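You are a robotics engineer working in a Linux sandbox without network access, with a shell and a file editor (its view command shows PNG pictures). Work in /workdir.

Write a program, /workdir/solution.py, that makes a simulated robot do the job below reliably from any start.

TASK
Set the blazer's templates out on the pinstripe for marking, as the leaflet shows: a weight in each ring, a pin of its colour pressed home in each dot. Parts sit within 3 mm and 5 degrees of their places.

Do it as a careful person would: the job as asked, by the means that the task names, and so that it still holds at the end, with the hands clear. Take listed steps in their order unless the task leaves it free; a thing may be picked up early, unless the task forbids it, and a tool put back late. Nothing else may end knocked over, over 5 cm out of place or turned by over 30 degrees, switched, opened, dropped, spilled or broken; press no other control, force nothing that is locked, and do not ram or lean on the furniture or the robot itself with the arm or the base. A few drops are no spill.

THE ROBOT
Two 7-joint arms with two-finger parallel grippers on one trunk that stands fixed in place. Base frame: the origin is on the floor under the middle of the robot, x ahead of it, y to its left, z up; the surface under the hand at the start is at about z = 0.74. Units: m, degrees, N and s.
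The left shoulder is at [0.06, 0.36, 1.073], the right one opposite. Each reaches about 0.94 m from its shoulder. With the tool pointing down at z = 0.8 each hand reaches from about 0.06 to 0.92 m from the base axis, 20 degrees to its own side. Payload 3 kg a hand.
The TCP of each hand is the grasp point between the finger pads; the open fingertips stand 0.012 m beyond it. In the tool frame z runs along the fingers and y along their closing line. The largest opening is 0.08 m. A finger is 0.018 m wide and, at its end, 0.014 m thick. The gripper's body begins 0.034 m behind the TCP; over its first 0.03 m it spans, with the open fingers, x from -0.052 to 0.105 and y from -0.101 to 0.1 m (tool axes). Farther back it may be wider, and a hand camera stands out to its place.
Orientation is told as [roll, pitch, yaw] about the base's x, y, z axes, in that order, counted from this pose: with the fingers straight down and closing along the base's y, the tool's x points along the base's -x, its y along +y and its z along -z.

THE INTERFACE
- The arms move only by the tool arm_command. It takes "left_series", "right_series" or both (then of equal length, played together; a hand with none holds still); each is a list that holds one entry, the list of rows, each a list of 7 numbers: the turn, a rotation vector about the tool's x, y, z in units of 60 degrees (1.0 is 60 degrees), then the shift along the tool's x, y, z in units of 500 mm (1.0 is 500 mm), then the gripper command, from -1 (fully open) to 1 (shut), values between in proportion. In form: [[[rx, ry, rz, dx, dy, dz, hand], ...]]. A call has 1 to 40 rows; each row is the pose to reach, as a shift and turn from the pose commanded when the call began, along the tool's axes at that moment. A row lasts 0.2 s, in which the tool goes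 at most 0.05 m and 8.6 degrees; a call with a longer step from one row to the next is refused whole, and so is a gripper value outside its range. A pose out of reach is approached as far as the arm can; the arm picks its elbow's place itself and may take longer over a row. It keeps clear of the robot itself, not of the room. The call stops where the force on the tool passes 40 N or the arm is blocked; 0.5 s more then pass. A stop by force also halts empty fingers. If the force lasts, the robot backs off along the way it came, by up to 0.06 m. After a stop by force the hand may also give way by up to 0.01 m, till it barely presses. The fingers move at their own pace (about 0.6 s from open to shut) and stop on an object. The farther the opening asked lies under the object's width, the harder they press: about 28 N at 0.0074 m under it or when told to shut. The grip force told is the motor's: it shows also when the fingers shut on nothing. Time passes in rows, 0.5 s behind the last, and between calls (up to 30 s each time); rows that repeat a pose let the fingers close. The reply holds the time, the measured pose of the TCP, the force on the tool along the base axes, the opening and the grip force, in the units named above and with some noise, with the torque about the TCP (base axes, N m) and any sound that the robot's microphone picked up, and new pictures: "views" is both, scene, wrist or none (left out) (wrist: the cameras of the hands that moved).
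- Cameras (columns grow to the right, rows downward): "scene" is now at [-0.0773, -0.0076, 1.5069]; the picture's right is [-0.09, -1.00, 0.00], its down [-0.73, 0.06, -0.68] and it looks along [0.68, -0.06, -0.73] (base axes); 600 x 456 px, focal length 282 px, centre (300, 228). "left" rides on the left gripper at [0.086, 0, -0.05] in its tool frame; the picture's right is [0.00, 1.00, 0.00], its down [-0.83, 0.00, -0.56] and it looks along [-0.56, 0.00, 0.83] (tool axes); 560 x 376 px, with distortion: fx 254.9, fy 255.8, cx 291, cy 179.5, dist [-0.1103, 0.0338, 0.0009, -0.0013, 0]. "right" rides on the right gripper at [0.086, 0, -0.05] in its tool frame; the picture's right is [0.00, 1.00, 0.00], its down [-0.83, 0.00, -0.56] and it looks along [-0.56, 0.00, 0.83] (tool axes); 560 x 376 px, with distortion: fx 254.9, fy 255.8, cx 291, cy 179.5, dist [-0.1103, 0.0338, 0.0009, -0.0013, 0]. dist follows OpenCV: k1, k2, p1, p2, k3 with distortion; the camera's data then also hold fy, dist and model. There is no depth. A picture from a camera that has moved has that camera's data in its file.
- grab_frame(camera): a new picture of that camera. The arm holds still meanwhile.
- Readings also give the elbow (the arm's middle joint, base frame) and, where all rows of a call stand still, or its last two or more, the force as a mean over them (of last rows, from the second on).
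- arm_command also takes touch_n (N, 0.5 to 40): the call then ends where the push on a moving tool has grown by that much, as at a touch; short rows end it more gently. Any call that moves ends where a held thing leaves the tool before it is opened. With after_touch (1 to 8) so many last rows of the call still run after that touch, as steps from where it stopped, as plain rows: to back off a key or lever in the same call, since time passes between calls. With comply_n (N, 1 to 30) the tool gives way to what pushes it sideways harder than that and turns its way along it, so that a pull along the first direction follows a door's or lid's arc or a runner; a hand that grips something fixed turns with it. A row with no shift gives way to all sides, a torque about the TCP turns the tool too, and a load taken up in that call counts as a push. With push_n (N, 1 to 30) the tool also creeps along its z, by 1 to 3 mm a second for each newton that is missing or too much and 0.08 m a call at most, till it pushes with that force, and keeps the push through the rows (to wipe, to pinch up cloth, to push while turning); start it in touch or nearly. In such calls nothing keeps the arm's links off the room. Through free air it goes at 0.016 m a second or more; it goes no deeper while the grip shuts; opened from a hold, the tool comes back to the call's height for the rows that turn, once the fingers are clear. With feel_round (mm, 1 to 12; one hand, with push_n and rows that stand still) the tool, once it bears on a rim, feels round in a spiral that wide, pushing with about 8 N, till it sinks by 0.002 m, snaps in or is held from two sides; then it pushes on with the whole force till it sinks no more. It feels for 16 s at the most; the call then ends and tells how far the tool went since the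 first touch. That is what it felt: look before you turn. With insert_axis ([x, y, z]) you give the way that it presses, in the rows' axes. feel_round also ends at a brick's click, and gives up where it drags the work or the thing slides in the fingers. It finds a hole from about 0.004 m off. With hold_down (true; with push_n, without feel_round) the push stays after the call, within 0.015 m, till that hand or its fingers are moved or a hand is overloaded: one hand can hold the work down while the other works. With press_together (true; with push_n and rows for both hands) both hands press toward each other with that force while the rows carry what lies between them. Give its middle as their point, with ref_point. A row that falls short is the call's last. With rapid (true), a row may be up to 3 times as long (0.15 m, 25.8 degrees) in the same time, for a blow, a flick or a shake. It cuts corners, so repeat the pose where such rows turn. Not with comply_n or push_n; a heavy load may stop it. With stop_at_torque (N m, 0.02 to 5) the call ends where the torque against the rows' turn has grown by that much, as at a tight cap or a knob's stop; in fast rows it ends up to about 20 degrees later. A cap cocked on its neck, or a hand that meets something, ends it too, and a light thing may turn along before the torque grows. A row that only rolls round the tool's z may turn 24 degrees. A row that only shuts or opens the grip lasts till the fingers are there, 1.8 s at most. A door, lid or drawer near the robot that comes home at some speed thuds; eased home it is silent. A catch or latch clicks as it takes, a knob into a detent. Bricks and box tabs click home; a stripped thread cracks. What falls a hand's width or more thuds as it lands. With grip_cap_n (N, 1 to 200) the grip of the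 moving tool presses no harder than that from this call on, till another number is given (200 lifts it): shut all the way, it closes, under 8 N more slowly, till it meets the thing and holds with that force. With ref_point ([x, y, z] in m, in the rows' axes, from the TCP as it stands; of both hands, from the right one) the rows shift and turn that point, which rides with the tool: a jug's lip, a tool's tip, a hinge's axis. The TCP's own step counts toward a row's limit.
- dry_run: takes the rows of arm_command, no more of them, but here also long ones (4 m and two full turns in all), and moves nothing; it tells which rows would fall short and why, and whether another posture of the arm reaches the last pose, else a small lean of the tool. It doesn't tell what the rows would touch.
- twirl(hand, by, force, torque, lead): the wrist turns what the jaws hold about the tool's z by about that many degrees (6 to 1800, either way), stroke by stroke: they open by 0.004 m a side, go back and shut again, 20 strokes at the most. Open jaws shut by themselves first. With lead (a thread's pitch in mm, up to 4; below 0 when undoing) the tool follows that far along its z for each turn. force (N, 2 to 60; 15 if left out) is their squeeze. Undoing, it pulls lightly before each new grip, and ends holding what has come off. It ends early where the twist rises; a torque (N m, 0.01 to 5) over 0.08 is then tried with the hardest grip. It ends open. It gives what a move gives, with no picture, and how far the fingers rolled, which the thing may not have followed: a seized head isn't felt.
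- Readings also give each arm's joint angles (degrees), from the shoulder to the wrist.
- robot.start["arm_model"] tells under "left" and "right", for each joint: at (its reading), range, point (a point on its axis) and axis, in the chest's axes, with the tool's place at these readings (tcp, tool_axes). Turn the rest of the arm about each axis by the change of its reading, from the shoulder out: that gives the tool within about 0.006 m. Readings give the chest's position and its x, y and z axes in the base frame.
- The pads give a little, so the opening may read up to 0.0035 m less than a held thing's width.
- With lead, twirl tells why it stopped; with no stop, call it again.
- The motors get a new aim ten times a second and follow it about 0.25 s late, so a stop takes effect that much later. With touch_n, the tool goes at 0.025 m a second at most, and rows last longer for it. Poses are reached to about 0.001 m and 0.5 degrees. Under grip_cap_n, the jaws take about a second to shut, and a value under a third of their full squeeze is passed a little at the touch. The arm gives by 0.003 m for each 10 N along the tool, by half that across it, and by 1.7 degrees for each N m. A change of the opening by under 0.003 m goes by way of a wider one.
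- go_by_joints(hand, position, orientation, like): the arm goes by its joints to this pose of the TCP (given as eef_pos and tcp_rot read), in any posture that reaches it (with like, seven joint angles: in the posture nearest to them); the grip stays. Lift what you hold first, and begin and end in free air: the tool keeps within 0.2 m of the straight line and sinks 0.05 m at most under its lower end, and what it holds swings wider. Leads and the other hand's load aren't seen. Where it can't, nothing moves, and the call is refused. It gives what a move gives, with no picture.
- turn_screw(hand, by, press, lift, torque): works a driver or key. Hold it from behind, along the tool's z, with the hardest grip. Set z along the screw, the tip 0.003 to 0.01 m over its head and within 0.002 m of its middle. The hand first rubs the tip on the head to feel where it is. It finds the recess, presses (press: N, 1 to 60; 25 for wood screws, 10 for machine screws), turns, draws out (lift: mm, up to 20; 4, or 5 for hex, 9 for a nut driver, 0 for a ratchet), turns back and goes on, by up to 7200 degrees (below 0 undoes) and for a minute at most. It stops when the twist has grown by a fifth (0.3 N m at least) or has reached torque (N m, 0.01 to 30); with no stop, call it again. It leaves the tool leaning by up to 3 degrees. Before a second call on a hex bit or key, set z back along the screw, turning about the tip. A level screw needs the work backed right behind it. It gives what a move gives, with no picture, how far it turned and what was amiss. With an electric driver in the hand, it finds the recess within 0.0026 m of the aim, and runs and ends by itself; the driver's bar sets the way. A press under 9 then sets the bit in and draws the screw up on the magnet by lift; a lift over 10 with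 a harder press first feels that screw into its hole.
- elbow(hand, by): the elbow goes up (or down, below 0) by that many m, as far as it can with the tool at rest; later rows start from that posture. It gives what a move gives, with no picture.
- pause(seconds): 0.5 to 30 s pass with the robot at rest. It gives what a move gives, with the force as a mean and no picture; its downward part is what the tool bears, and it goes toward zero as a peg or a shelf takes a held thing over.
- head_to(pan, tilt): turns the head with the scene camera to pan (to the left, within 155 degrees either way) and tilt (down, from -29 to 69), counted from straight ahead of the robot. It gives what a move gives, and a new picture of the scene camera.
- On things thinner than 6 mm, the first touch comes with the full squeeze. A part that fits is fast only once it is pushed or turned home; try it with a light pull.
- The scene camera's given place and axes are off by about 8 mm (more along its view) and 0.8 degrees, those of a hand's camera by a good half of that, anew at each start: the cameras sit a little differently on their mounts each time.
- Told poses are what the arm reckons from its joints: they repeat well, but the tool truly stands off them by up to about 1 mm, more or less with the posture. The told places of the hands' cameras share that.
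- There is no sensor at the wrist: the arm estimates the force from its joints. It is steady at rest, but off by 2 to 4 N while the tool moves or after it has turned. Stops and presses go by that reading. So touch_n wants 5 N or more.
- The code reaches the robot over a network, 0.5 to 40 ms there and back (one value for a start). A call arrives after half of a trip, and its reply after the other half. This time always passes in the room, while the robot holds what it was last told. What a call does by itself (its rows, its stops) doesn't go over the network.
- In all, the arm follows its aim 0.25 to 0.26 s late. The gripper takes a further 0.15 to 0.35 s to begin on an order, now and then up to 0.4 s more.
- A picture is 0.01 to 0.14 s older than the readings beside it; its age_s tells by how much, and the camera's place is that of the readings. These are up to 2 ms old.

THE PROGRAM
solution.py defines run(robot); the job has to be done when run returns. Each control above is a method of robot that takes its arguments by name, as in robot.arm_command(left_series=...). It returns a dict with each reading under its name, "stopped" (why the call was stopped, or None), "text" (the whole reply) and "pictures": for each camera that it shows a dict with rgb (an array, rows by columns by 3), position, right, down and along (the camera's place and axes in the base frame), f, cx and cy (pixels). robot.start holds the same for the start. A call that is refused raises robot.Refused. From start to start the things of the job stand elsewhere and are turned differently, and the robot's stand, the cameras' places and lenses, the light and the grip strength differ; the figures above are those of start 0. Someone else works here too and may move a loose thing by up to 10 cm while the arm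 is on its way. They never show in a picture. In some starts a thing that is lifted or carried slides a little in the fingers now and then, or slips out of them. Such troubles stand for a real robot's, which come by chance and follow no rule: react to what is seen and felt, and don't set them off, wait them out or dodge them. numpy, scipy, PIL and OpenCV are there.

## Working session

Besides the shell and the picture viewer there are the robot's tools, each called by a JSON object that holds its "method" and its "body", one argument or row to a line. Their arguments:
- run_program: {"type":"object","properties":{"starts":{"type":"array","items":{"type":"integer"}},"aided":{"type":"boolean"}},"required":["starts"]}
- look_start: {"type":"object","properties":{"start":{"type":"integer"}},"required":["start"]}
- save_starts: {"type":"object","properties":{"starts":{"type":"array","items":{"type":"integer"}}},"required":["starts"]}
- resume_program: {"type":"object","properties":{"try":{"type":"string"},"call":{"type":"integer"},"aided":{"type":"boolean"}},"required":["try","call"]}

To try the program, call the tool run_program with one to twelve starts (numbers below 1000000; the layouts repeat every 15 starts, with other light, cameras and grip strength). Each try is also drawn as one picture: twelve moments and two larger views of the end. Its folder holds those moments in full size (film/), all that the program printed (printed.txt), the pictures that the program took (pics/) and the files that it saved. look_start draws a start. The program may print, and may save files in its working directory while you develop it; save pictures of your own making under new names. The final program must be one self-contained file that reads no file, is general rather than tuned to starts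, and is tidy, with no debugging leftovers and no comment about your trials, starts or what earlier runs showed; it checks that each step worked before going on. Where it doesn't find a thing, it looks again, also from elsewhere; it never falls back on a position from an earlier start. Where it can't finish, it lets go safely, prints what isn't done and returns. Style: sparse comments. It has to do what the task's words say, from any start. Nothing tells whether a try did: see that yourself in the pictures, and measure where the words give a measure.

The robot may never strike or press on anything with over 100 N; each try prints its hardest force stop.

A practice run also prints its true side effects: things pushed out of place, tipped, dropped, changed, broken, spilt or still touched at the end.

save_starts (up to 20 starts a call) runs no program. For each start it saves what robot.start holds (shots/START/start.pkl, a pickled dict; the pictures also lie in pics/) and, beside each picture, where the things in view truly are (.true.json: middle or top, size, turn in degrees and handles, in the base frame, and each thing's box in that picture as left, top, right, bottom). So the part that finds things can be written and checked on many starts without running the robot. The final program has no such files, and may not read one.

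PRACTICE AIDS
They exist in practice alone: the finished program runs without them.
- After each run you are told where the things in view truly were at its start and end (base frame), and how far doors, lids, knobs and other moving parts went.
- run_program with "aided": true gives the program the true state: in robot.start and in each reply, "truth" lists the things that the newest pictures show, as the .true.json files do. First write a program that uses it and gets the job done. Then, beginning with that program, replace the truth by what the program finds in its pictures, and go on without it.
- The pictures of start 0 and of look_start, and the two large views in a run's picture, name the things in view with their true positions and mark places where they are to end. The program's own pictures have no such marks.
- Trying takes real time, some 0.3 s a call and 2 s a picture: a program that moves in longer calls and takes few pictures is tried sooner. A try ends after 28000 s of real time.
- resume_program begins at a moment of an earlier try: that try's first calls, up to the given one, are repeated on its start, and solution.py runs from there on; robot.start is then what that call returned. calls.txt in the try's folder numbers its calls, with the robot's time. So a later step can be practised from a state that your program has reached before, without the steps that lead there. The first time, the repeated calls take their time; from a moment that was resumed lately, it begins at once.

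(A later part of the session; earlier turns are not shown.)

```bash
cd /workdir && cat src/p3.py src/p4.py
```

```text
# ---------------------------------------------------------------- the kit

def outward(polygon):
    """Outward normals of a clockwise polygon's sides."""
    return unit(np.roll(polygon, -1, 0) - polygon)[:, ::-1] * [-1, 1]


def grown(polygon, by):
    after = outward(polygon)
    before = np.roll(after, 1, 0)
    return polygon + by * (before + after) / (1 + (before * after).sum(1))[:, None]


def beyond(polygon, points):
    """About how far the points lie outside a nearly convex polygon."""
    normals = outward(polygon)
    return (points[..., :2] @ normals.T - (polygon * normals).sum(1)).max(-1)


class Pattern:
    """A template as the leaflet lays it: mm from the board's middle, x to the right, y to the back."""

    def __init__(self, outline, knob, ring, dots, colour, holes, rounded=()):
        self.place = np.array(knob) / 1000
        self.outline, self.ring, self.dots, self.holes = (
            np.array(part) / 1000 - self.place for part in (outline, ring, dots, holes))
        self.colour, self.rounded = colour, rounded

    def sides(self, offset, step):
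        """Points and normals along the straight parts of the outline."""
        polygon = grown(self.outline, offset)
        points, normals = [], []
        for i, normal in enumerate(outward(polygon)):
            j = (i + 1) % len(polygon)
            skip = [0.023 + offset if k in self.rounded else 0.005 for k in (i, j)]
            for along in np.arange(skip[0], length(polygon[j] - polygon[i]) - skip[1], step):
                points.append(polygon[i] + unit(polygon[j] - polygon[i]) * along)
                normals.append(normal)
        return np.array(points), np.array(normals)


PATTERNS = {
    'flap': Pattern([(41.6, 86.5), (191.6, 86.5), (191.6, 18.5), (41.6, 18.5)],
                    (108.6, 52.5), (151.6, 49.5), [(70.6, 42.45)], 'blue', [(52.6, 74.5), (182.6, 74.5)], (2, 3)),
    'collar': Pattern([(-187.9, 92.4), (-83.0, 86.4), (21.9, 92.4), (-3.0, 12.4), (-187.9, 24.4)],
                      (-85.0, 54.3), (-37.0, 51.4), [(-134.95, 56.3)], 'red', [(-175.9, 58.4), (-1.0, 60.4)]),
    'lapel': Pattern([(-18.2, -55.7), (166.7, -9.7), (196.8, -35.7), (196.8, -91.7), (-18.2, -91.7)],
                     (99.8, -59.7), (147.8, -51.7), [(23.8, -69.75), (62.75, -65.75)], 'red',
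                     [(-7.2, -75.7), (185.8, -77.7)]),
    'cuff': Pattern([(-190.0, -15.7), (-54.0, -15.7), (-30.0, -39.7), (-30.0, -87.7), (-190.0, -87.7)],
                    (-106.0, -51.7), (-149.0, -47.7), [(-64.05, -47.75)], 'blue', [(-180.0, -73.7), (-40.0, -73.7)]),
}
BOARD_HALF, BOARD_HEIGHT, PEG_HEIGHT = np.array([0.21, 0.11]), 0.018, 0.012
SHEET, KNOB_TOP, KNOB_RADIUS, RING_RADIUS, DOT_RADIUS = 0.003, 0.021, 0.0075, 0.024, 0.0105
SEAM = 0.004  # from a template's edge to its dashed line
HEAD, NEEDLE, PIN_RADIUS = 0.024, 0.014, 0.006
DISC, WEIGHT_TOP, WEIGHT_RADIUS = 0.012, 0.03, 0.021


def drawn_outlines():
    parts = [(pattern.place, *pattern.sides(0.0015, 0.005)) for pattern in PATTERNS.values()]
    return (at_height(np.vstack([place + points for place, points, _ in parts]), 0),
            at_height(np.vstack([normals for _, _, normals in parts]), 0))


def slab(flat, z, low, high):
    """Distance to a prism, given the distance to its plan."""
    upright = np.maximum(low - z, z - high)
    return np.hypot(np.maximum(flat, 0), np.maximum(upright, 0)) + np.minimum(np.maximum(flat, upright), 0)


def post(points, radius, low, high, at=(0, 0)):
    return slab(np.hypot(points[..., 0] - at[0], points[..., 1] - at[1]) - radius, points[..., 2], low, high)


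def block(points, half, low, high, at=(0, 0)):
    flat = slab(abs(points[..., 0] - at[0]) - half[0], points[..., 1] - at[1], -half[1], half[1])
    return slab(flat, points[..., 2], low, high)


def rim(radius, z, count, at=(0, 0)):
    """Points, normals and tangents round a level circle."""
    normals = at_height(circle(count), 0)
    return np.array([normals * radius + [*at, z], normals, np.cross(UP, normals)])


def silhouette(eye, bottom, top, flanks):
    """Points, normals and tangents on a turned body's outline; each section is a height and a radius."""
    parts = []
    for (z, radius), way in ((bottom, -1), (top, 1)):
        ring = rim(radius, z, 28)
        side_shows = ((eye - ring[0]) * ring[1]).sum(1) > 0
        ring = ring[:, side_shows != (way * (eye[2] - z) > 0)]
        ring[1] = unit(ring[1] + way * UP)
        parts.append(ring)
    for z, radius in flanks:
        if length(eye[:2]) > max(0.35 * abs(eye[2] - z), 1.5 * radius):
            graze = np.degrees(np.arccos(radius / length(eye[:2])))
            parts += [rim(radius, z, 1) @ euler(yaw=heading(eye) + side * graze).T for side in (-1, 1)]
    return np.concatenate(parts, 1)


class Thing:
    size, way_out = 0.25, UP
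    tumbling = [0.01, 0.01, 0.01, 0.2, 0.2, 0]

    def __init__(self, pose):
        self.pose = pose

    @property
    def position(self):
        return self.pose[:3, 3]

    def distance(self, points):
        return self.local_distance(apply(inverse(self.pose), points))

    def shows_in(self, view, obstacles):
        """Whether the thing's colour is where its face should be, as far as that is in sight."""
        colour, points = self.face(view)
        pixels = view.project(points)
        shown = in_sight(points, view.camera[:3, 3], obstacles) & (sample(view.open, pixels) > 0.99)
        return sample(colour.astype(np.float32), pixels)[shown].sum() >= 0.8 * shown.sum()


class Board(Thing):
    def local_distance(self, points):
        folded = np.concatenate([abs(points[..., :2]), points[..., 2:]], -1)
        return np.minimum(block(points, BOARD_HALF, -1, 0),
                          block(folded, (0.009, 0.008), -1, 0.004 - BOARD_HEIGHT, (0.219, 0.08)))


class Peg(Thing):
    size = PEG_HEIGHT

    def local_distance(self, points):
        return post(points, 0.0023, 0, PEG_HEIGHT)


class Rack(Thing):
    size, half, height = 0.11, np.array([0.1, 0.016]), 0.02

    def local_distance(self, points):
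        return block(points, self.half, -1, 0)


class Leaflet(Thing):
    """A card that stands like a tent; its origin is the middle of its front foot."""
    size, half_width, depth = 0.36, 0.21, 0.193

    def local_distance(self, points):
        x, y, z = np.moveaxis(points, -1, 0)
        roof = (abs(y - self.depth / 2) - self.depth / 2) * 0.942 + z * 0.335
        return slab(np.maximum(roof, z - 0.267), x, -self.half_width, self.half_width) - 0.004


class Template(Thing):
    """Its origin is under the knob."""
    size = 0.125
    sliding, in_hand = [0.02, 0.02, 0.0003, 0.004, 0.004, 0.2], [0.005, 0.005, 0.003, 0.05, 0.05, 0.1]
    tumbling = [0.02, 0.02, 0.02, 0.2, 0.2, 0.2]

    def __init__(self, name, pose):
        super().__init__(pose)
        self.name, self.pattern = name, PATTERNS[name]
        self.body = at_height(np.vstack([self.pattern.outline, self.pattern.sides(0, 0.01)[0]]), 0)

    def local_distance(self, points):
        return np.minimum(slab(beyond(self.pattern.outline, points), points[..., 2], 0, SHEET),
                          post(points, KNOB_RADIUS, 0, KNOB_TOP))

    def face(self, view):
        return view.card > 0.15, apply(self.pose, at_height(self.pattern.sides(-0.002, 0.005)[0], SHEET))

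    def marks(self, view, eye):
        points, normals = self.pattern.sides(0, 0.005)
        points, normals = at_height(points, SHEET), at_height(normals, 0)
        facing = (unit(eye - points) * normals).sum(1) > 0.15
        sides = np.array([points - SEAM * normals * facing[:, None], normals, np.cross(UP, normals)])
        yield view.yellow, 'edge', 0.03, sides[:, ~facing]
        yield view.dark, 'line', 0.008, sides[:, facing]
        yield view.dark, 'line', 0.02, rim(RING_RADIUS, SHEET, 40, self.pattern.ring)
        for dot in self.pattern.dots:
            yield -view.yellow, 'edge', 0.03, rim(DOT_RADIUS, SHEET, 20, dot)


class Weight(Thing):
    """Its origin is the middle of its underside."""
    name, size = 'weight', 0.04
    sliding, in_hand = [0.02, 0.02, 0, 0, 0, 0], [0.003, 0.003, 0.0005, 0.01, 0.01, 0]
    body = rim(WEIGHT_RADIUS, 0, 16)[0]

    def local_distance(self, points):
        return np.minimum(post(points, WEIGHT_RADIUS, 0, DISC), post(points, KNOB_RADIUS, 0, WEIGHT_TOP))

    def face(self, view):
        return view.black, apply(self.pose, np.vstack([rim(radius, DISC, 16)[0] for radius in (0.012, 0.018)]))

    def marks(self, view, eye):
        bottom, *flanks, top = [(z, WEIGHT_RADIUS) for z in np.linspace(0.0005, DISC - 0.0005, 4)]
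        edge = silhouette(eye, bottom, top, flanks)
        rays = edge[0, :, None] + unit(eye - edge[0])[:, None] * np.linspace(0.005, 0.04, 12)[:, None]
        yield view.dark_bulk, 'edge', 0.025, edge[:, post(rays, 0.01, DISC, WEIGHT_TOP).min(1) > 0.001]


class Pin(Thing):
    """Its origin is where the needle leaves the head; z runs up the head, and x is up while it lies."""
    size, sure = 0.03, False
    in_hand = [0.001, 0.001, 0.001, 0.015, 0.015, 0]
    body = np.vstack([rim(PIN_RADIUS, z, 8)[0] for z in (0, HEAD)] + [-NEEDLE * UP])

    def __init__(self, colour, pose):
        super().__init__(pose)
        self.name = colour

    @property
    def middle(self):
        return apply(self.pose, HEAD / 2 * UP)

    @property
    def standing(self):
        return tilt(self.pose) < 45

    @property
    def upright(self):
        """Standing on its needle or on its head."""
        return abs(tilt(self.pose) - 90) > 45

    @property
    def way_out(self):
        return self.pose[:3, 2] if self.standing else UP

    @property
    def sliding(self):
        return [0.01, 0.01, 0, 0, 0, 0] if self.upright else [0.0003, 0.02, 0.02, 0.5, 0.02, 0]

    def local_distance(self, points):
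        return np.minimum(post(points, PIN_RADIUS, 0, HEAD), post(points, 0.001, -NEEDLE, 0))

    def face(self, view):
        axis = apply(self.pose, np.outer(np.linspace(0.002, HEAD - 0.002, 10), UP))
        return getattr(view, self.name) > 0.1, axis + PIN_RADIUS * unit(view.camera[:3, 3] - axis)

    def marks(self, view, eye):
        yield getattr(view, self.name), 'edge', 0.04, silhouette(
            eye, (0.0002, 0.0066), (HEAD - 0.0004, 0.0059), [(z, 0.0055) for z in np.linspace(0.006, 0.018, 6)])


# ---------------------------------------------------------------- fitting shapes to pictures

def trace(view, image, points, normals, reach, kind, least, tangents=None, slide=0):
    """Seeks a bright 'line', or an 'edge' that is bright on the inner side, across each point.

    Returns which points are in sight, at which it was found, the pixels found and the search directions.
    """
    pixels = view.project(points)
    across = unit(view.project(points + 1e-4 * normals) - pixels)
    if tangents is not None:
        square = unit(view.project(points + 1e-4 * tangents) - pixels)[:, ::-1] * [1, -1]
        across = square * np.sign((square * across).sum(1))[:, None]
    pixels = pixels + slide
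    steps = np.arange(-reach - 4, reach + 4.01, 0.5)
    spots = pixels[:, None] + across[:, None] * steps[:, None]
    order, sigma = (2, 2.6) if kind == 'line' else (1, 1.6)
    response = -ndimage.gaussian_filter1d(sample(image, spots), sigma, order=order, mode='nearest') * sigma ** order
    free = ndimage.minimum_filter1d(sample(view.open, spots), 7) > 0.99
    response *= free
    best = (response * (1 - 0.35 * (steps / reach) ** 2))[:, 8:-8].argmax(1) + 8
    before, peak, after = (response[np.arange(len(best)), best + k] for k in (-1, 0, 1))
    fraction = (before - after) / (2 * np.minimum(before - 2 * peak + after, -1e-9))
    in_sight = free[:, len(steps) // 2]
    found = in_sight & (peak > least) & (abs(fraction) < 1.5)
    return in_sight, found, pixels + across * (steps[best] + 0.5 * np.clip(fraction, -2, 2))[:, None], across


def minimise(misses, guess, spread, scale, rounds=3):
    """Robust least squares on pixel misses, with a prior that the unknowns lie within spread of zero."""
    free = np.nonzero(spread)[0]
    guess = np.array(guess, float)
    for _ in range(rounds):
        now = misses(guess)
        slopes = np.array([(misses(guess + 1e-6 * step) - now) / 1e-6 for step in np.eye(len(guess))[free]])
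        weighted = slopes / (scale ** 2 + now ** 2)
        prior = 1 / np.asarray(spread)[free] ** 2
        guess[free] -= np.linalg.solve(weighted @ slopes.T + np.diag(prior), weighted @ now + prior * guess[free])
    return guess


def varied(pose, change):
    return pose @ frame(change[:3], turn(change[3:6]))


def best_slide(image, pixels, search):
    """The shift that lays the pixels on the brightest part of the image."""
    ticks = np.arange(-search, search + 1, 2)
    slides = grid(ticks, ticks).reshape(-1, 2)
    return slides[sample(image, pixels + slides[:, None]).sum(1).argmax()]


def match(image, ground, points, weights, yaws):
    """The best score and level pose for weighted points laid on a plan; ground holds the plan's places."""
    cell = ground[1, 0, 0] - ground[0, 0, 0]
    best = (0.0, None)
    for yaw in yaws:
        cells = np.round(points[:, :2] @ euler(yaw=yaw)[:2, :2].T / cell).astype(int)
        half = abs(cells).max(0)
        kernel = np.zeros(2 * half + 1, np.float32)
        np.add.at(kernel, tuple((cells + half).T), weights / len(points))
        score = cv2.filter2D(image.astype(np.float32), -1, kernel, borderType=cv2.BORDER_CONSTANT)
        if score.max() > best[0]:
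            best = (score.max(), frame(ground.reshape(-1, 3)[score.argmax()], euler(yaw=yaw)))
    return best


def plan_of(middle, half, cell):
    return at_height(grid(*(np.arange(-h, h, cell) for h in half)), 0) + middle


def find_board(view):
    """The board's rough pose from its drawn outlines, or None."""
    ground = plan_of([0.62, 0, ROUGH_TABLE + BOARD_HEIGHT], (0.38, 0.6), 0.002)
    lines = blur(sample(view.lines, view.project(ground)), 1.2)
    score, pose = match(lines - blur(lines, 5), ground, drawn_outlines()[0], 1, np.arange(0, 360, 2))
    dbg('board', score)  #DBG
    return pose if score > 0.002 else None


def calibrate(arm, views, board):
    """Fits the camera's mount and the board's pose to the drawn outlines; gives the pose and the share that fits."""
    points, normals = drawn_outlines()
    mount, change = arm.mount, np.zeros(12)
    spread = [0.02, 0.02, 0.01, 0, 0, 0.05] + [0.005, 0.005, 0.008] + [0.008] * 3
    for search, reach in ((30, 5), (8, 5), (0, 4), (0, 2), (0, 2)):
        pose, traces = varied(board, change), []
        placed, across = apply(pose, points), normals @ pose[:3, :3].T
        for view in views:
            slide = best_slide(blur(view.lines, 2), view.project(placed), search)
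            traces.append(trace(view, view.ink, placed, across, reach, 'line', 0.012, np.cross(UP, across), slide))

        def misses(guess):
            placed, camera = apply(varied(board, guess), points), varied(mount, guess[6:])
            return np.concatenate([((view.project(placed[ok], view.tool @ camera) - pixels[ok]) * way[ok]).sum(1)
< truncated lines 342-406 >
...> 1.5)
    for label, box in enumerate(ndimage.find_objects(labels, count), 1):
        patch = depth[box] * (labels[box] == label)
        corner = np.array([box[1].start, box[0].start])
        spot = view.on_level(corner + np.unravel_index(patch.argmax(), patch.shape)[::-1], z)
        expected = radius * view.focal[0] / max(apply(inverse(view.camera), spot)[2], 0.01)
        if 0.5 * expected < patch.max() < 2.2 * expected:
            cores, number = ndimage.label(patch > 0.55 * patch.max())
            for middle in ndimage.center_of_mass(patch, cores, range(1, number + 1)):
                yield corner + middle[::-1]


def lying(middle, direction):
    """The pose of a pin whose head has that middle and whose needle points that way."""
    axes = euler(yaw=direction) @ euler(pitch=-90)
    return frame(middle - axes[:, 2] * HEAD / 2, axes)


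def end_over_end(pose):
    return pose @ frame(HEAD * UP, euler(roll=180))


def needle_contrast(pose, views, obstacles):
    """How plainly a thin line shows where a pin in this pose has its needle."""
    points = apply(pose, np.outer(np.linspace(-0.003, -0.011, 9), UP))
    total = 0.0
    for view in views:
        pixels = view.project(points)
        across = unit(pixels[-1] - pixels[0])[::-1] * [1, -1]
        clear = in_sight(points, view.camera[:3, 3], [Pin('', pose), *obstacles]) & (sample(view.open, pixels) > 0.99)
        if clear.sum() < 3:
            continue
        scale = view.focal[0] * 0.001 / length(points[0] - view.camera[:3, 3])
        spots = pixels[clear, None] + across * np.arange(-7, 8)[:, None] * (1.6 + scale) / 4
        red, green = (np.log(np.maximum(sample(plane, spots), 1)) for plane in view.rgb[:2])
        for profile in (red, -red / 2, 3 * (red - green)):
            ridge = profile[:, 4:-4] - np.maximum(profile[:, :-8], profile[:, 8:])
            total += scale * np.clip(np.median(ridge, 0).max(), 0, 0.25)
    return total


class Scene:
    """What is known to stand on the table."""

    def __init__(self, board):
        self.board = Board(board)
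        self.table = board[2, 3] - BOARD_HEIGHT
        self.fixtures = [self.board] + [Peg(board @ frame([*(pattern.place + hole), 0]))
                                        for pattern in PATTERNS.values() for hole in pattern.holes]
        self.low, self.high = board[:2, 3] - [0.35, 0.52], board[:2, 3] + [0.3, 0.7]
        self.things = []

    def obstacles(self, *but):
        return self.fixtures + [thing for thing in self.things if thing not in but]

    def named(self, *names):
        return [thing for thing in self.things if thing.name in names]

    def place_of(self, name):
        return self.board.pose @ frame([*PATTERNS[name].place, 0])

    def room(self, points, but=(), limit=0.03):
        """Distance from each point to the walls and to what stands on the table, up to a limit."""
        room = np.minimum(np.minimum(points[..., 1] - self.low[1], self.high[0] - points[..., 0]), limit)
        low, high = points.reshape(-1, 3).min(0), points.reshape(-1, 3).max(0)
        for obstacle in self.obstacles(*but):
            if length(obstacle.position - np.clip(obstacle.position, low, high)) < obstacle.size + limit:
                room = np.minimum(room, obstacle.distance(points))
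        return room

    def level_at(self, point, but=()):
        """The height of what a thing would rest on there."""
        on_board = (abs(apply(inverse(self.board.pose), point)[:2]) < BOARD_HALF).all()
        sheets = [sheet.position[2] + SHEET for sheet in self.named(*PATTERNS)
                  if sheet not in but and beyond(sheet.pattern.outline, apply(inverse(sheet.pose), point)) < 0]
        racks = [rack.position[2] for rack in self.fixtures
                 if isinstance(rack, Rack) and rack.distance(at_height(point, self.table)) < 0]
        return max([self.table + BOARD_HEIGHT * on_board] + sheets + racks)

    def is_open_ground(self, point):
        return (self.low < point[:2]).all() and (point[:2] < self.high).all() and all(
            fixture.distance(point) > -0.002 for fixture in self.fixtures if isinstance(fixture, Leaflet))

    def best_views(self, views, point, count):
        def worth(view):
            ray = view.camera[:3, 3] - point
            around = view.project(point + rim(0.015, 0, 8)[0])
            return sample(view.open, around).mean() ** 3 * unit(ray)[2] ** 2 / length(ray)

        ranked = sorted(((worth(view), i) for i, view in enumerate(views)), reverse=True)
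        return [views[i] for value, i in ranked[:count] if value > max(0.5, 0.25 * ranked[0][0])]

    def find_furniture(self, views):
        ground = plan_of(at_height(self.board.position, self.table), (0.55, 0.85), 0.003)
        seen, bare, white = np.zeros((3, *ground.shape[:2]), bool)
        for view in views:
            pixels, (red, green, blue) = view.project(ground), view.rgb
            steep = unit(view.camera[:3, 3] - ground)[..., 2] > 0.5
            seen |= steep & (sample(view.open, pixels) > 0.5)
            bare |= ndimage.binary_opening(steep & (sample(view.table, pixels) > 0.5))
            pale = (abs(red / green - 1) < 0.12) * (blue > 0.9 * green) * view.open
            white |= steep & (sample(pale, pixels) > 0.5)
        labels = ndimage.label(ndimage.binary_opening(bare, iterations=3))[0]
        top = ground[(np.bincount(labels.ravel()) > 1500)[labels] & (labels > 0)][:, :2]
        if len(top):
            self.low, self.high = top.min(0), top.max(0)
        beside_board = block(apply(inverse(self.board.pose), ground), BOARD_HALF + 0.02, -1, 1) > 0
        paper = np.where(white & ~bare, 1.0, -1.0) * seen * beside_board * (ground[..., 0] < self.high[0] - 0.05)
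        points = grid(np.arange(-0.2235, 0.225, 0.003), np.arange(-0.0135, 0.024, 0.003)).reshape(-1, 2)
        inside = np.where((abs(points[:, 0]) < Leaflet.half_width) & (points[:, 1] > 0), 1, -1)
        for _ in range(2):
            score, pose = match(paper, ground, points, inside, np.arange(-110, -69, 1.0))
            dbg('leaflet', score, pose is not None and (pose[:3, 3] * 1e3, heading(pose[:3, 0])))  #DBG
            if score > 0.45:
                self.fixtures.append(Leaflet(pose))
                paper *= self.fixtures[-1].distance(ground) > 0.03
        self.find_rack(views)

    def find_rack(self, views):
        def mosaic(images, ground):
            pixels = [view.project(ground) for view in views]
            cover = sum(sample(view.open, where) for view, where in zip(views, pixels))
            return sum(sample(image, where) for image, where in zip(images, pixels)) / np.maximum(cover, 1)

        wood = [(view.card > 0.12) * view.open for view in views]
        ground = plan_of(at_height(self.board.position + [0.17, 0, 0], self.table + Rack.height), (0.06, 0.4), 0.002)
        points = plan_of(0, Rack.half + 0.008, 0.002).reshape(-1, 3)
        inside = np.where(block(points, Rack.half, -1, 1) < 0, 1, -1)
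        score, pose = match(mosaic(wood, ground), ground, points, inside, np.arange(-110, -69, 2))
        dbg('rack', score)  #DBG
        if score > 0.25:
            holes = [np.clip(view.dark - blur(view.dark, 2.5), 0, 0.3) * cv2.erode(blur(mask, 2), np.ones((5, 5)))
                     for view, mask in zip(views, wood)]
            ground = plan_of(pose[:3, 3], (0.04, 0.09), 0.0005)
            spots = mosaic(holes, ground) * (Rack(pose).distance(ground - 0.02 * UP) < -0.009)
            finer = match(spots, ground, np.outer(np.arange(-2, 3), [0.04, 0]), 1,
                          heading(pose[:3, 0]) + np.arange(-2, 2.1, 0.5))[1]
            self.fixtures.append(Rack(pose if finer is None else finer))

    def find_templates(self, views):
        """Each template is sought by turning it about a coloured dot."""
        guesses = []
        for view, colour in product(views, ('red', 'blue')):
            card = ((view.card > 0.18) - 0.5) * view.open
            for pixel in blobs(view, getattr(view, colour) * view.open > 0.2, DOT_RADIUS, self.table):
                dot = view.on_level(pixel, self.board.position[2] + SHEET)
                dot = view.on_level(pixel, self.level_at(dot, self.things) + SHEET)
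                if not self.is_open_ground(dot) or sample(card, view.project(dot + rim(0.016, 0, 12)[0])).mean() < 0.2:
                    continue
                for name, pattern in PATTERNS.items():
                    for anchor in pattern.dots if pattern.colour == colour and not self.named(name) else ():
                        poses = np.array([frame(dot, euler(yaw=yaw)) @ frame([*-anchor, -SHEET])
                                          for yaw in range(0, 360, 2)])
                        inner, outer = (sample(card, view.project(apply_each(
                            poses, at_height(pattern.sides(offset, 0.008)[0], SHEET)))).mean(1)
                            for offset in (-0.003, 0.003))
                        guesses.append(((inner - outer).max(), name, poses[(inner - outer).argmax()]))
        for score, name, pose in sorted(guesses, key=lambda guess: -guess[0]):
            taken = any(length(other.position - pose[:3, 3]) < 0.04 for other in self.named(*PATTERNS))
            if score > 0.45 and not taken and not self.named(name):
                template = Template(name, pose)
                share = self.refit(template, self.best_views(views, template.position, 4))
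                template.share = (score, share)  #DBG
                if share > 0.58:
                    self.things.append(template)

    def find_weights(self, views):
        for view in views:
            mask = cv2.morphologyEx(view.black, cv2.MORPH_OPEN, np.ones((7, 7))) > 0
            for pixel in blobs(view, mask, WEIGHT_RADIUS, self.table + DISC):
                spot = view.on_level(pixel, self.board.position[2] + DISC)
                spot = view.on_level(pixel, self.level_at(spot) + 0.008) - 0.008 * UP
                known = any(length((other.position - spot)[:2]) < 0.03 for other in self.named('weight'))
                if known or not self.is_open_ground(spot) or unit(view.camera[:3, 3] - spot)[2] < 0.6:
                    continue
                weight, best = Weight(frame(spot)), self.best_views(views, spot, 3)
                share = fit(weight, best, self.obstacles(), reaches=(8, 4, 2))
                face = weight.position + np.vstack([rim(radius, DISC, 12)[0] for radius in (0.006, 0.012, 0.017)])
                black = sum(sample(seen.black, seen.project(face)).sum() for seen in best)
                shown = sum(sample(seen.open, seen.project(face)).sum() for seen in best)
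                weight.share = (share, black / max(shown, 1))  #DBG
                if share > 0.6 and black > 0.75 * shown:
                    self.things.append(weight)

    def find_pins(self, views):
        for colour in ('red', 'blue'):
            masks = {view: ((getattr(view, colour) > 0.2) - 0.5) * view.open for view in views}
            for view, sheet in product(views, self.named(*PATTERNS)):
                for dot in sheet.pattern.dots:
                    view.paint(masks[view], apply(sheet.pose, rim(DOT_RADIUS + 0.001, SHEET, 16, dot)[0]), 0, 1)
            for view in views:
                for pixel in blobs(view, masks[view] > 0, PIN_RADIUS, self.table + 0.015):
                    ray = np.array([view.on_level(pixel, self.table + z) for z in np.arange(0.006, 0.05, 0.003)])
                    known = any(other.distance(ray).min() < 0.002 for other in self.named(colour))
                    if not known and self.is_open_ground(ray[0]) and unit(ray[1] - ray[0])[2] > 0.55:
                        self.find_pin_on(ray, colour, {seen: masks[seen] for seen in self.best_views(views, ray[4], 5)})

    def find_pin_on(self, ray, colour, masks):
        """Tries lying and standing pins along a line of sight."""
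        inner = np.vstack([rim(0.003, z, 4)[0] for z in np.linspace(0.002, HEAD - 0.002, 6)])
        above = [(point, point[2] - self.level_at(point)) for point in ray]
        families = ([lying(point + (PIN_RADIUS - height) * UP, direction) @ frame(along * UP)
                     for point, height in above if abs(height - PIN_RADIUS) < 0.002
                     for direction in range(0, 180, 12) for along in (-0.006, -0.003, 0, 0.003, 0.006)],
                    [frame(point - along * UP) for point, height in above for along in (0.006, 0.012, 0.018)
                     if -0.004 < height - along < 0.003 or 0 < self.room(point - along * UP, self.things) < NEEDLE])
        found = []
        for poses in families:
            if poses and masks:
                points = apply_each(np.array(poses), inner)
                scores = sum(sample(blur(mask, 1.5), view.project(points)).mean(1) for view, mask in masks.items())
                pin = Pin(colour, poses[scores.argmax()])
                found.append((self.refit(pin, list(masks)), pin))
        share, pin = max(found, key=lambda entry: entry[0], default=(0, None))
        if share > 0.55 and all(length(other.middle - pin.middle) > 0.009 for other in self.named(colour)):
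            pin.share = [f[0] for f in found]  #DBG
            self.things.append(pin)
            self.find_needle(pin, list(masks))

    def find_needle(self, pin, views):
        """Turns a pin so that its needle is where one shows; gives how sure that is."""
        if pin.upright and not pin.standing:
            pin.pose = end_over_end(pin.pose)
        this, other = (needle_contrast(pose, views, self.obstacles(pin)) for pose in (pin.pose, end_over_end(pin.pose)))
        if pin.upright:  # a needle that points down needs a hole, or room under the head
            sunk = pin.position[2] - self.level_at(pin.position) < 0.003 + PIN_RADIUS * length(pin.pose[:2, 2])
            this += 2 if not sunk else 0.5 if self.board.distance(pin.position) < 0.008 else -2
        pin.needle = (this, other)  #DBG
        if other > this:
            pin.pose = end_over_end(pin.pose)
        return abs(this - other)

    def refit(self, thing, views):
        """Fits a thing where it lies; one that fits badly may lie tilted on something."""
        perched, obstacles = copy(thing), self.obstacles(thing)
        share = fit(thing, views, obstacles, None, (7, 4, 2, 2))
        if isinstance(thing, Pin) and thing.upright:
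            share = fit(thing, views, obstacles, [0.01, 0.01, 0.005, 0.1, 0.1, 0], (7, 4, 2, 2))
        if share < 0.8 and len(views) > 1:
            better = fit(perched, views, obstacles, thing.tumbling, (14, 10, 7, 4, 2, 2))
            if better > share + 0.12:
                thing.pose, share = perched.pose, better
        return share

    def find_things(self, views):
        """Adds the things that are not known yet."""
        self.find_templates(views)
        self.find_weights(views)
        self.find_pins(views)
```

```bash
cd /workdir && sed -n 335,400p src/p3.py; sed -n 1,8p src/p4.py; cat src/p5.py
```

```text
        for view in views:
            slide = best_slide(blur(view.lines, 2), view.project(placed), search)
            traces.append(trace(view, view.ink, placed, across, reach, 'line', 0.012, np.cross(UP, across), slide))

        def misses(guess):
            placed, camera = apply(varied(board, guess), points), varied(mount, guess[6:])
            return np.concatenate([((view.project(placed[ok], view.tool @ camera) - pixels[ok]) * way[ok]).sum(1)
                                   for view, (_, ok, pixels, way) in zip(views, traces)])

        change = minimise(misses, change, spread, reach / 4)
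        arm.mount = varied(mount, change[6:])
    share = (abs(misses(change)) < 1).sum() / max(sum(t[0].sum() for t in traces), 150)
    dbg('cal', arm.name, change[6:9] * 1e3, np.degrees(change[9:]), varied(board, change)[:3, 3] * 1e3, 'share %.2f res %.2f' % (share, 1.48 * np.median(abs(misses(change)))))  #DBG
    return varied(board, change), share


def in_sight(points, eye, obstacles):
    """Whether nothing stands between each point and the eye."""
    rays = points[:, None] + unit(eye - points)[:, None] * np.array([4, 8, 13, 19, 26, 36, 50, 75, 110])[:, None] / 1000
    clear = np.ones(len(points), bool)
    for obstacle in obstacles:
        if (length(points - obstacle.position) < obstacle.size + 0.06).any():
            clear &= obstacle.distance(rays).min(1) > 0.0007
    return clear


def against_dot(points, eye, colour, obstacles):
    """Whether a dot of that colour lies behind each point."""
    behind = np.zeros(len(points), bool)
    for sheet in obstacles:
        if isinstance(sheet, Template) and sheet.pattern.colour == colour:
            for dot in apply(sheet.pose, at_height(sheet.pattern.dots, SHEET)):
                ground = eye + (points - eye) * (dot[2] - eye[2]) / np.minimum(points[:, 2:] - eye[2], -1e-6)
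                behind |= length(ground - dot) < DOT_RADIUS + 0.0015
    return behind


def fit(thing, views, obstacles=(), spread=None, reaches=(5, 3, 2)):
    """Moves the thing's pose onto its marks in the pictures; gives the share of them that fit."""
    start, change = thing.pose, np.zeros(6)
    obstacles = [other for other in obstacles if other is not thing] + [thing] * isinstance(thing, Template)
    for reach in reaches:
        traces, shown, most = [], 0, 0
        for view in views:
            eye = view.camera[:3, 3]
            for image, kind, least, (local, normals, tangents) in thing.marks(view, apply(inverse(thing.pose), eye)):
                points, axes = apply(thing.pose, local), thing.pose[:3, :3]
                seen, found, pixels, way = trace(view, image, points, normals @ axes.T, reach, kind, least,
                                                 tangents @ axes.T)
                clear = in_sight(points, eye, obstacles) & ~against_dot(points, eye, thing.name, obstacles)
                shown, most = shown + (seen & clear).sum(), max(most, len(local))
                traces.append((view, local[found & clear], pixels[found & clear], way[found & clear]))
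        if sum(len(local) for _, local, _, _ in traces) < 6:
            return 0.0

        def misses(guess):
            pose = varied(start, guess)
            return np.concatenate([((view.project(apply(pose, local)) - pixels) * way).sum(1)
                                   for view, local, pixels, way in traces])

        change = minimise(misses, change, spread or thing.sliding, reach / 3)
        thing.pose = varied(start, change)
    thing.traces, thing.res = traces, misses(change)  #DBG
    return (abs(misses(change)) < 1.2).sum() / max(shown, 0.45 * most)


# ---------------------------------------------------------------- finding things

def blobs(view, mask, radius, z):
    """The middles of patches about as thick as a round thing of that radius at that height."""
    depth = cv2.distanceTransform(ndimage.binary_fill_holes(mask).astype(np.uint8), cv2.DIST_L2, 5)
    labels, count = ndimage.label(depth > 1.5)
    for label, box in enumerate(ndimage.find_objects(labels, count), 1):
        patch = depth[box] * (labels[box] == label)
# ---------------------------------------------------------------- grasps

def shell(low, high, step):
    """Points on the sides and the leading face of a box."""
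    points = grid(*(np.linspace(a, b, int(np.ceil((b - a) / step)) + 1) for a, b in zip(low, high))).reshape(-1, 3)
    return points[np.isclose(points, high).any(1) | np.isclose(points, low)[:, :2].any(1)]


def shut_fingers():
    points = []
    for finger in finger_sections(1e-6):
        for level in (0, 0.2, 0.4, 0.6, 0.8, 1, 1.33, 1.67, 2, 3):
            corners = finger[int(level)] + (finger[min(int(level) + 1, 3)] - finger[int(level)]) * (level % 1)
            for part in np.arange(0, 1, 0.2 if level < 0.5 else 0.5):
                points.append(corners + (np.roll(corners, 1, 0) - corners) * part)
        points.append(0.4 * finger[0] + 0.6 * finger[0].mean(0))
    return np.vstack(points)


SHUT_FINGERS = shut_fingers()
HAND = np.vstack([shell((-0.022, -0.102, -0.05), (0.022, 0.102, -0.034), 0.018),
                  shell((-0.032, -0.103, -0.105), (0.032, 0.103, -0.07), 0.035),
                  shell((-0.052, -0.016, -0.084), (-0.02, 0.016, -0.046), 0.02),
                  shell((0.05, -0.017, -0.072), (0.106, 0.017, -0.032), 0.02)]
                 + [rim(0.048, z, 10)[0] for z in (-0.11, -0.15, -0.2)])
PAD_HALF, OPEN, HOVER, APPROACH = 0.009, 0.08, 0.02, 0.045
PITCHES = (10, -10, 20, -18, -26, 30, 40, 48)


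def finger_points(width):
    return SHUT_FINGERS + np.sign(SHUT_FINGERS) * [0, 0.5, 0] * np.asarray(width)[..., None, None]


@dataclass
class Grasp:
    arm: Arm
    pose: np.ndarray
    width: float
    cost: float
    ready: bool = True  # whether the thing can go on to its place as this grasp holds it
    force: float = 200
    felt: bool = True  # whether the part between the fingers is thick enough to show in the opening
    stroke: np.ndarray = None  # for shut fingers that push instead of taking hold


def drop_of_fingers(axes, width):
    """How far the lowest corner of the fingers lies under the TCP."""
    return abs(axes[2]) @ [PAD_HALF, width / 2 + 0.014, FINGERTIP]


def knob_grasps(thing):
    foot = frame(thing.position, turn(swing(UP, thing.pose[:3, 2])))
    foot = foot @ frame((DISC if isinstance(thing, Weight) else SHEET) * UP)
    for yaw, pitch, width, lift in product(range(-180, 180, 10), (0, *PITCHES), (0.04, 0.026), (0.003, 0.0105)):
        axes = tool_axes(yaw, pitch)
        pose = foot @ frame((lift + drop_of_fingers(axes, width)) * UP - 0.004 * at_height(axes[:, 2], 0), axes)
        yield pose, width, abs(pitch) / 8 + (180 - tilt(pose)) / 24 + (width < 0.03) + 5 * (lift > 0.005)


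def standing_grasps(pin):
    for yaw, width, stand_off in product(range(-180, 180, 10), (0.028, 0.02), (0.021, 0.025)):
        axes = turn(swing(UP, pin.pose[:3, 2])) @ tool_axes(yaw)
        yield frame(apply(pin.pose, stand_off * UP), axes), width, (width < 0.025) + 2 * (stand_off > 0.022)


def lying_grasps(pin):
    """Across the head, from end to end or by the needle.

    Only a square hold by the head's foot leaves room for the other hand.
    """
    ground, slope = pin.middle[2] - PIN_RADIUS, abs(tilt(pin.pose) - 90)
    head = np.vstack([rim(PIN_RADIUS, z, 4)[0][1::2] for z in np.linspace(0, HEAD, 9)])
    outline = apply(pin.pose, np.vstack([head, np.outer(np.linspace(0, -NEEDLE, 5), UP)]))
    leans = [(0, 0)] + list(product(PITCHES, (0, 5, -5)))
    for skew, (pitch, roll) in product(range(-180, 180, 6), leans):
        axes = tool_axes(heading(pin.pose[:3, 2]) + skew, pitch, roll)
        off_square = abs(wrap(2 * skew)) / 2
        local = (outline - pin.middle) @ axes
        rims, needle = local[:len(head)].reshape(-1, 2, 3), local[len(head):]
        holds, askew = [], min((off_square / 17) ** 2, 5) + 8 * ramp(off_square, 50, 70)
        if off_square > 55 and slope < 25:
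            ends = np.array([[needle[-1], rims[-1, abs(rims[-1, :, 1] - needle[-1, 1]).argmax()]]])
            holds += [('ends', ends, ends[0, :, 0].mean() + shift, 1.5 + ((90 - off_square) / 13) ** 2)
                      for shift in np.linspace(-0.006, 0.006, 7)]
        if off_square < 70:
            holds += [('head', rims[1:-1], shift, askew + abs(shift) / 0.008) for shift in np.linspace(-0.008, 0.008, 5)]
        if off_square < 55 and slope < 12:
            beside_head = np.sign(needle[-1, 0]) * (abs(rims[0, :, 0]).max() + PAD_HALF + 0.0025)
            holds += [('foot', rims[1:-1], needle[0, 0], askew), ('needle', needle[1:-1, None], beside_head, askew + 9)]
        for (part, contacts, shift, cost), gap, lift in product(holds, (0.006, 0.0025), (0.0013, 0.004)):
            between = local[abs(local[:, 0] - shift) < PAD_HALF + 0.002, 1]
            if not len(between):
                continue
            width = np.ptp(between) + 2 * gap
            tcp = np.array([shift, (between.min() + between.max()) / 2, 0])
            tcp[2] = (ground + lift + drop_of_fingers(axes, width) - pin.middle[2] - axes[2] @ tcp) / axes[2, 2]
            on_pads = contacts - tcp
            margin = np.minimum(PAD_HALF - abs(on_pads[..., 0]), FINGERTIP - on_pads[..., 2]).min(1).max()
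            ready = part == 'foot' and abs(skew) <= 6 and pitch == 0 and lift < 0.002
            if margin > 0.001:
                cost += abs(pitch) / 15 + abs(roll) / 5 + 1.2 * (gap < 0.003) + 8 * ramp(-margin, -0.0045, 0) ** 2
                cost += 1.5 * (part == 'foot' and not ready)
                yield frame(pin.middle + axes @ tcp, axes), width, cost, ready, 6 if part == 'ends' else 10, part != 'needle'


def strokes(pin, direction):
    """Poses from which the side of the shut fingers pushes the pin in that direction, each with its cost."""
    backs = np.outer(np.arange(0.01, 0.06, 0.001), -direction)
    for skew, pitch, lift in product(range(-180, 180, 10), (0, *PITCHES), (0.002, 0.007)):
        axes = tool_axes(heading(direction) + skew, pitch)
        fingers = SHUT_FINGERS @ axes.T
        tips = fingers[fingers[:, 2] < fingers[:, 2].min() + 0.008]
        over = pin.middle - at_height(tips.mean(0), tips[:, 2].min() + PIN_RADIUS - lift)
        clear = pin.distance(over + backs[:, None] + fingers).min(1) > 0.003
        yield frame(over + backs[clear.argmax()], axes), abs(pitch) / 30 + abs(wrap(4 * skew)) / 90 + (lift > 0.005)


# ---------------------------------------------------------------- moving about

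class Mover:
    """Plans and runs moves that keep clear of the scene and of the other arm."""

    def __init__(self, arms, scene):
        self.arms, self.scene = arms, scene

    def other(self, arm):
        return self.arms[arm is self.arms[0]]

    def room(self, poses, width, load=None, but=()):
        """The clearance of the hand, and of the points it carries, at each pose."""
        poses = np.array(poses)
        body = apply_each(poses, HAND)
        room = self.scene.room(body, but).min(1)
        room = np.maximum(room - 0.004, (room + 0.004) / 10)  # the body's margin is given up only at need
        room = np.minimum(room, body[..., 2].min(1) - self.scene.table - 0.004)
        for points in [finger_points(width)] + [load] * (load is not None):
            room = np.minimum(room, self.scene.room(apply_each(poses, points), but).min(1))
        return room

    def links_clear(self, arm, postures):
        """Whether the links keep off the furniture and the other arm, or at least come no nearer."""
        other = self.other(arm)
        balls = np.array([arm.chain.balls(posture) for posture in postures])
        rooms = (self.scene.room(balls[:, :LINK_BALLS], self.scene.things, 0.1).min(1) - LINK_RADIUS,
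                 length(balls[:, :, None] - other.chain.balls(other.joints)).min((1, 2)) - ARMS_APART)
        return all(room.min() >= min(0, room[0] - 0.004) for room in rooms)

    def follow(self, arm, joints, start, end):
        """The posture after a straight line, or None if the arm can't go there."""
        postures = arm.chain.follow(joints, segment(start, end, 0.02))
        return postures[-1] if postures and self.links_clear(arm, postures) else None

    def can_swing(self, arm, stops, width, load, but):
        """Whether the way is clear while the joints turn evenly from each posture to the next."""
        legs = [np.linspace(start, end, 3 + int((abs(end - start) * [30, 30, 20, 30, 12, 12, 8]).max()))
                for start, end in zip(stops, stops[1:])]
        paths = [np.array([arm.chain.forward(posture)[0] for posture in leg]) for leg in legs]
        for path in paths:
            way = path[:, :3, 3] - path[0, :3, 3]
            if length(np.cross(way, unit(way[-1]))).max() > 0.15 or way[:, 2].min() < min(0, way[-1, 2]) - 0.02:
                return False
        poses = np.vstack(paths)
        room, places = self.room(poses, width, load, but), poses[:, :3, 3]
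        near_ends = np.minimum(*(room[end] - 0.002 + 0.1 * length(places - places[end]) for end in (0, -1)))
        needed = np.minimum(near_ends, 0.015 if load is None else 0.011)
        return (room >= needed).all() and self.links_clear(arm, np.vstack(legs))

    def route(self, arm, start, joints, goal, width, load=None, but=()):
        """The way up, across and down to the goal, or None. A load is kept low.

        Gives the pose to rise to, the postures on the way across and the posture at the goal.
        """
        def lifted(pose, height):
            lowest = apply(pose, finger_points(width) if load is None else load)[:, 2].min()
            return shifted(pose, max(self.scene.table + height - lowest, 0) * UP)

        if arm.chain.posture(goal) is None:
            return None
        needed = min(0.01, self.room([start, goal], width, load, but).min() - 0.001)
        heights, leeway = ((0.068, 0.11, 0.19), 0.11) if load is None else ((0.038, 0.058, 0.075, 0.11, 0.19), 0.02)
        for detour, height in product((0, 1, 2), heights):
            first, last = lifted(start, height), lifted(goal, height)
            open_air = at_height(self.scene.board.position + [-0.08, arm.side * 0.1, 0], max(first[2, 3], last[2, 3]))
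            stops = [frame(open_air, pose[:3, :3]) for pose in (start, goal)[2 - detour:]] + [last]
            postures = [self.follow(arm, joints, start, first)] + [arm.chain.posture(stop) for stop in stops]
            lines = segment(start, first, 0.012) + segment(last, goal, 0.012)
            if any(posture is None for posture in postures) or self.room(lines, width, load, but).min() < needed:
                continue
            across = [stop for pair in zip(postures, postures[1:]) for stop in arm.chain.legs(*pair, leeway)]
            end = self.follow(arm, postures[-1], last, goal)
            if end is not None and self.can_swing(arm, postures[:1] + across, width, load, but):
                return first, across, end
        return None

    def way_to(self, arm, goal, width=0.0):
        return self.route(arm, arm.aim, arm.joints, goal, width or max(arm.width, arm.opening), arm.load)

    def straight(self, arm, pose):
        if not np.allclose(arm.aim, pose, atol=0.004):
            arm.insist(arm.line(pose, 0.025))

    def go(self, arm, goal, width=0.0):
        way = self.way_to(arm, goal, width)
        if way is None:
            raise Setback(f'the {arm.name} arm finds no clear way')
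        arm.width = width or arm.width
        self.straight(arm, way[0])
        arm.travel(way[1])
        self.straight(arm, goal)

    def park(self, *arms):
        for arm in arms:
            if not arm.at_home:
                other = self.other(arm)
                if not other.at_home and not self.way_to(arm, arm.home):
                    self.go(other, other.home)
                self.go(arm, arm.home)

    def take_turn(self, arm):
        self.park(self.other(arm))

    def viewpoints(self, arm, thing):
        """Hand poses that show the thing, each with its worth and the direction from the thing."""
        points = apply(thing.pose, thing.body)
        points = at_height(points, 0) + np.maximum(points[:, 2:], points[:, 2].mean() + 0.003) * UP
        middle, obstacles = points.mean(0), self.scene.obstacles(thing)
        distances = (0.19, 0.25, 0.32) if isinstance(thing, Template) else (0.15, 0.19, 0.25, 0.32)
        for yaw, pitch, distance in product(range(-180, 180, 30), (40, 25, 10, -5), distances):
            axes = tool_axes(yaw, pitch)
            direction = -axes @ arm.mount[:3, :3] @ unit(np.array([0, -0.1, 1]))
            eye = middle + distance * direction
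            pose = frame(eye - axes @ arm.mount[:3, 3], axes)
            if arm.chain.may_reach(pose):
                oblique = isinstance(thing, Pin) and thing.upright
                slope = -abs(direction[2] - 0.8) if oblique else direction[2]
                turning = length(turn_of(arm.aim[:3, :3].T @ axes))
                worth = 3 * in_sight(points, eye, obstacles).mean() + 3 * slope - 7 * distance - 0.25 * turning
                yield worth, direction, pose

    def look_at(self, arm, thing, count):
        """Pictures of the thing from well apart."""
        self.take_turn(arm)
        options = sorted(self.viewpoints(arm, thing), key=lambda option: -option[0])
        views, used = [], []
        for _, direction, pose in options:
            if len(views) < count and all(direction @ other < 0.88 for other in used):
                if self.room([pose], OPEN)[0] > 0.015 and self.way_to(arm, pose, OPEN):
                    self.go(arm, pose, OPEN)
                    views.append(arm.look())
                    used.append(direction)
        if not views:
            raise Setback('there is no place to look from')
        return views

    def best_first(self, grasps, thing):
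        """The grasps that have room, the most promising first."""
        grasps, waiting = sorted(grasps, key=lambda grasp: grasp.cost), []
        for first in range(0, len(grasps), 60):
            batch, rest = grasps[first:first + 60], grasps[first + 60:]
            poses, widths = [grasp.pose for grasp in batch], [grasp.width for grasp in batch]
            for grasp, room in zip(batch, self.room(poses, widths, but=[thing])):
                if room > 0:
                    grasp.cost += np.interp(room, (0, 0.001, 0.002, 0.004, 0.015), (16, 5, 2.6, 0.7, 0))
                    grasp.room = room  #DBG
                    waiting.append(grasp)
            waiting.sort(key=lambda grasp: -grasp.cost)
            while waiting and (not rest or waiting[-1].cost <= rest[0].cost):
                yield waiting.pop()
```

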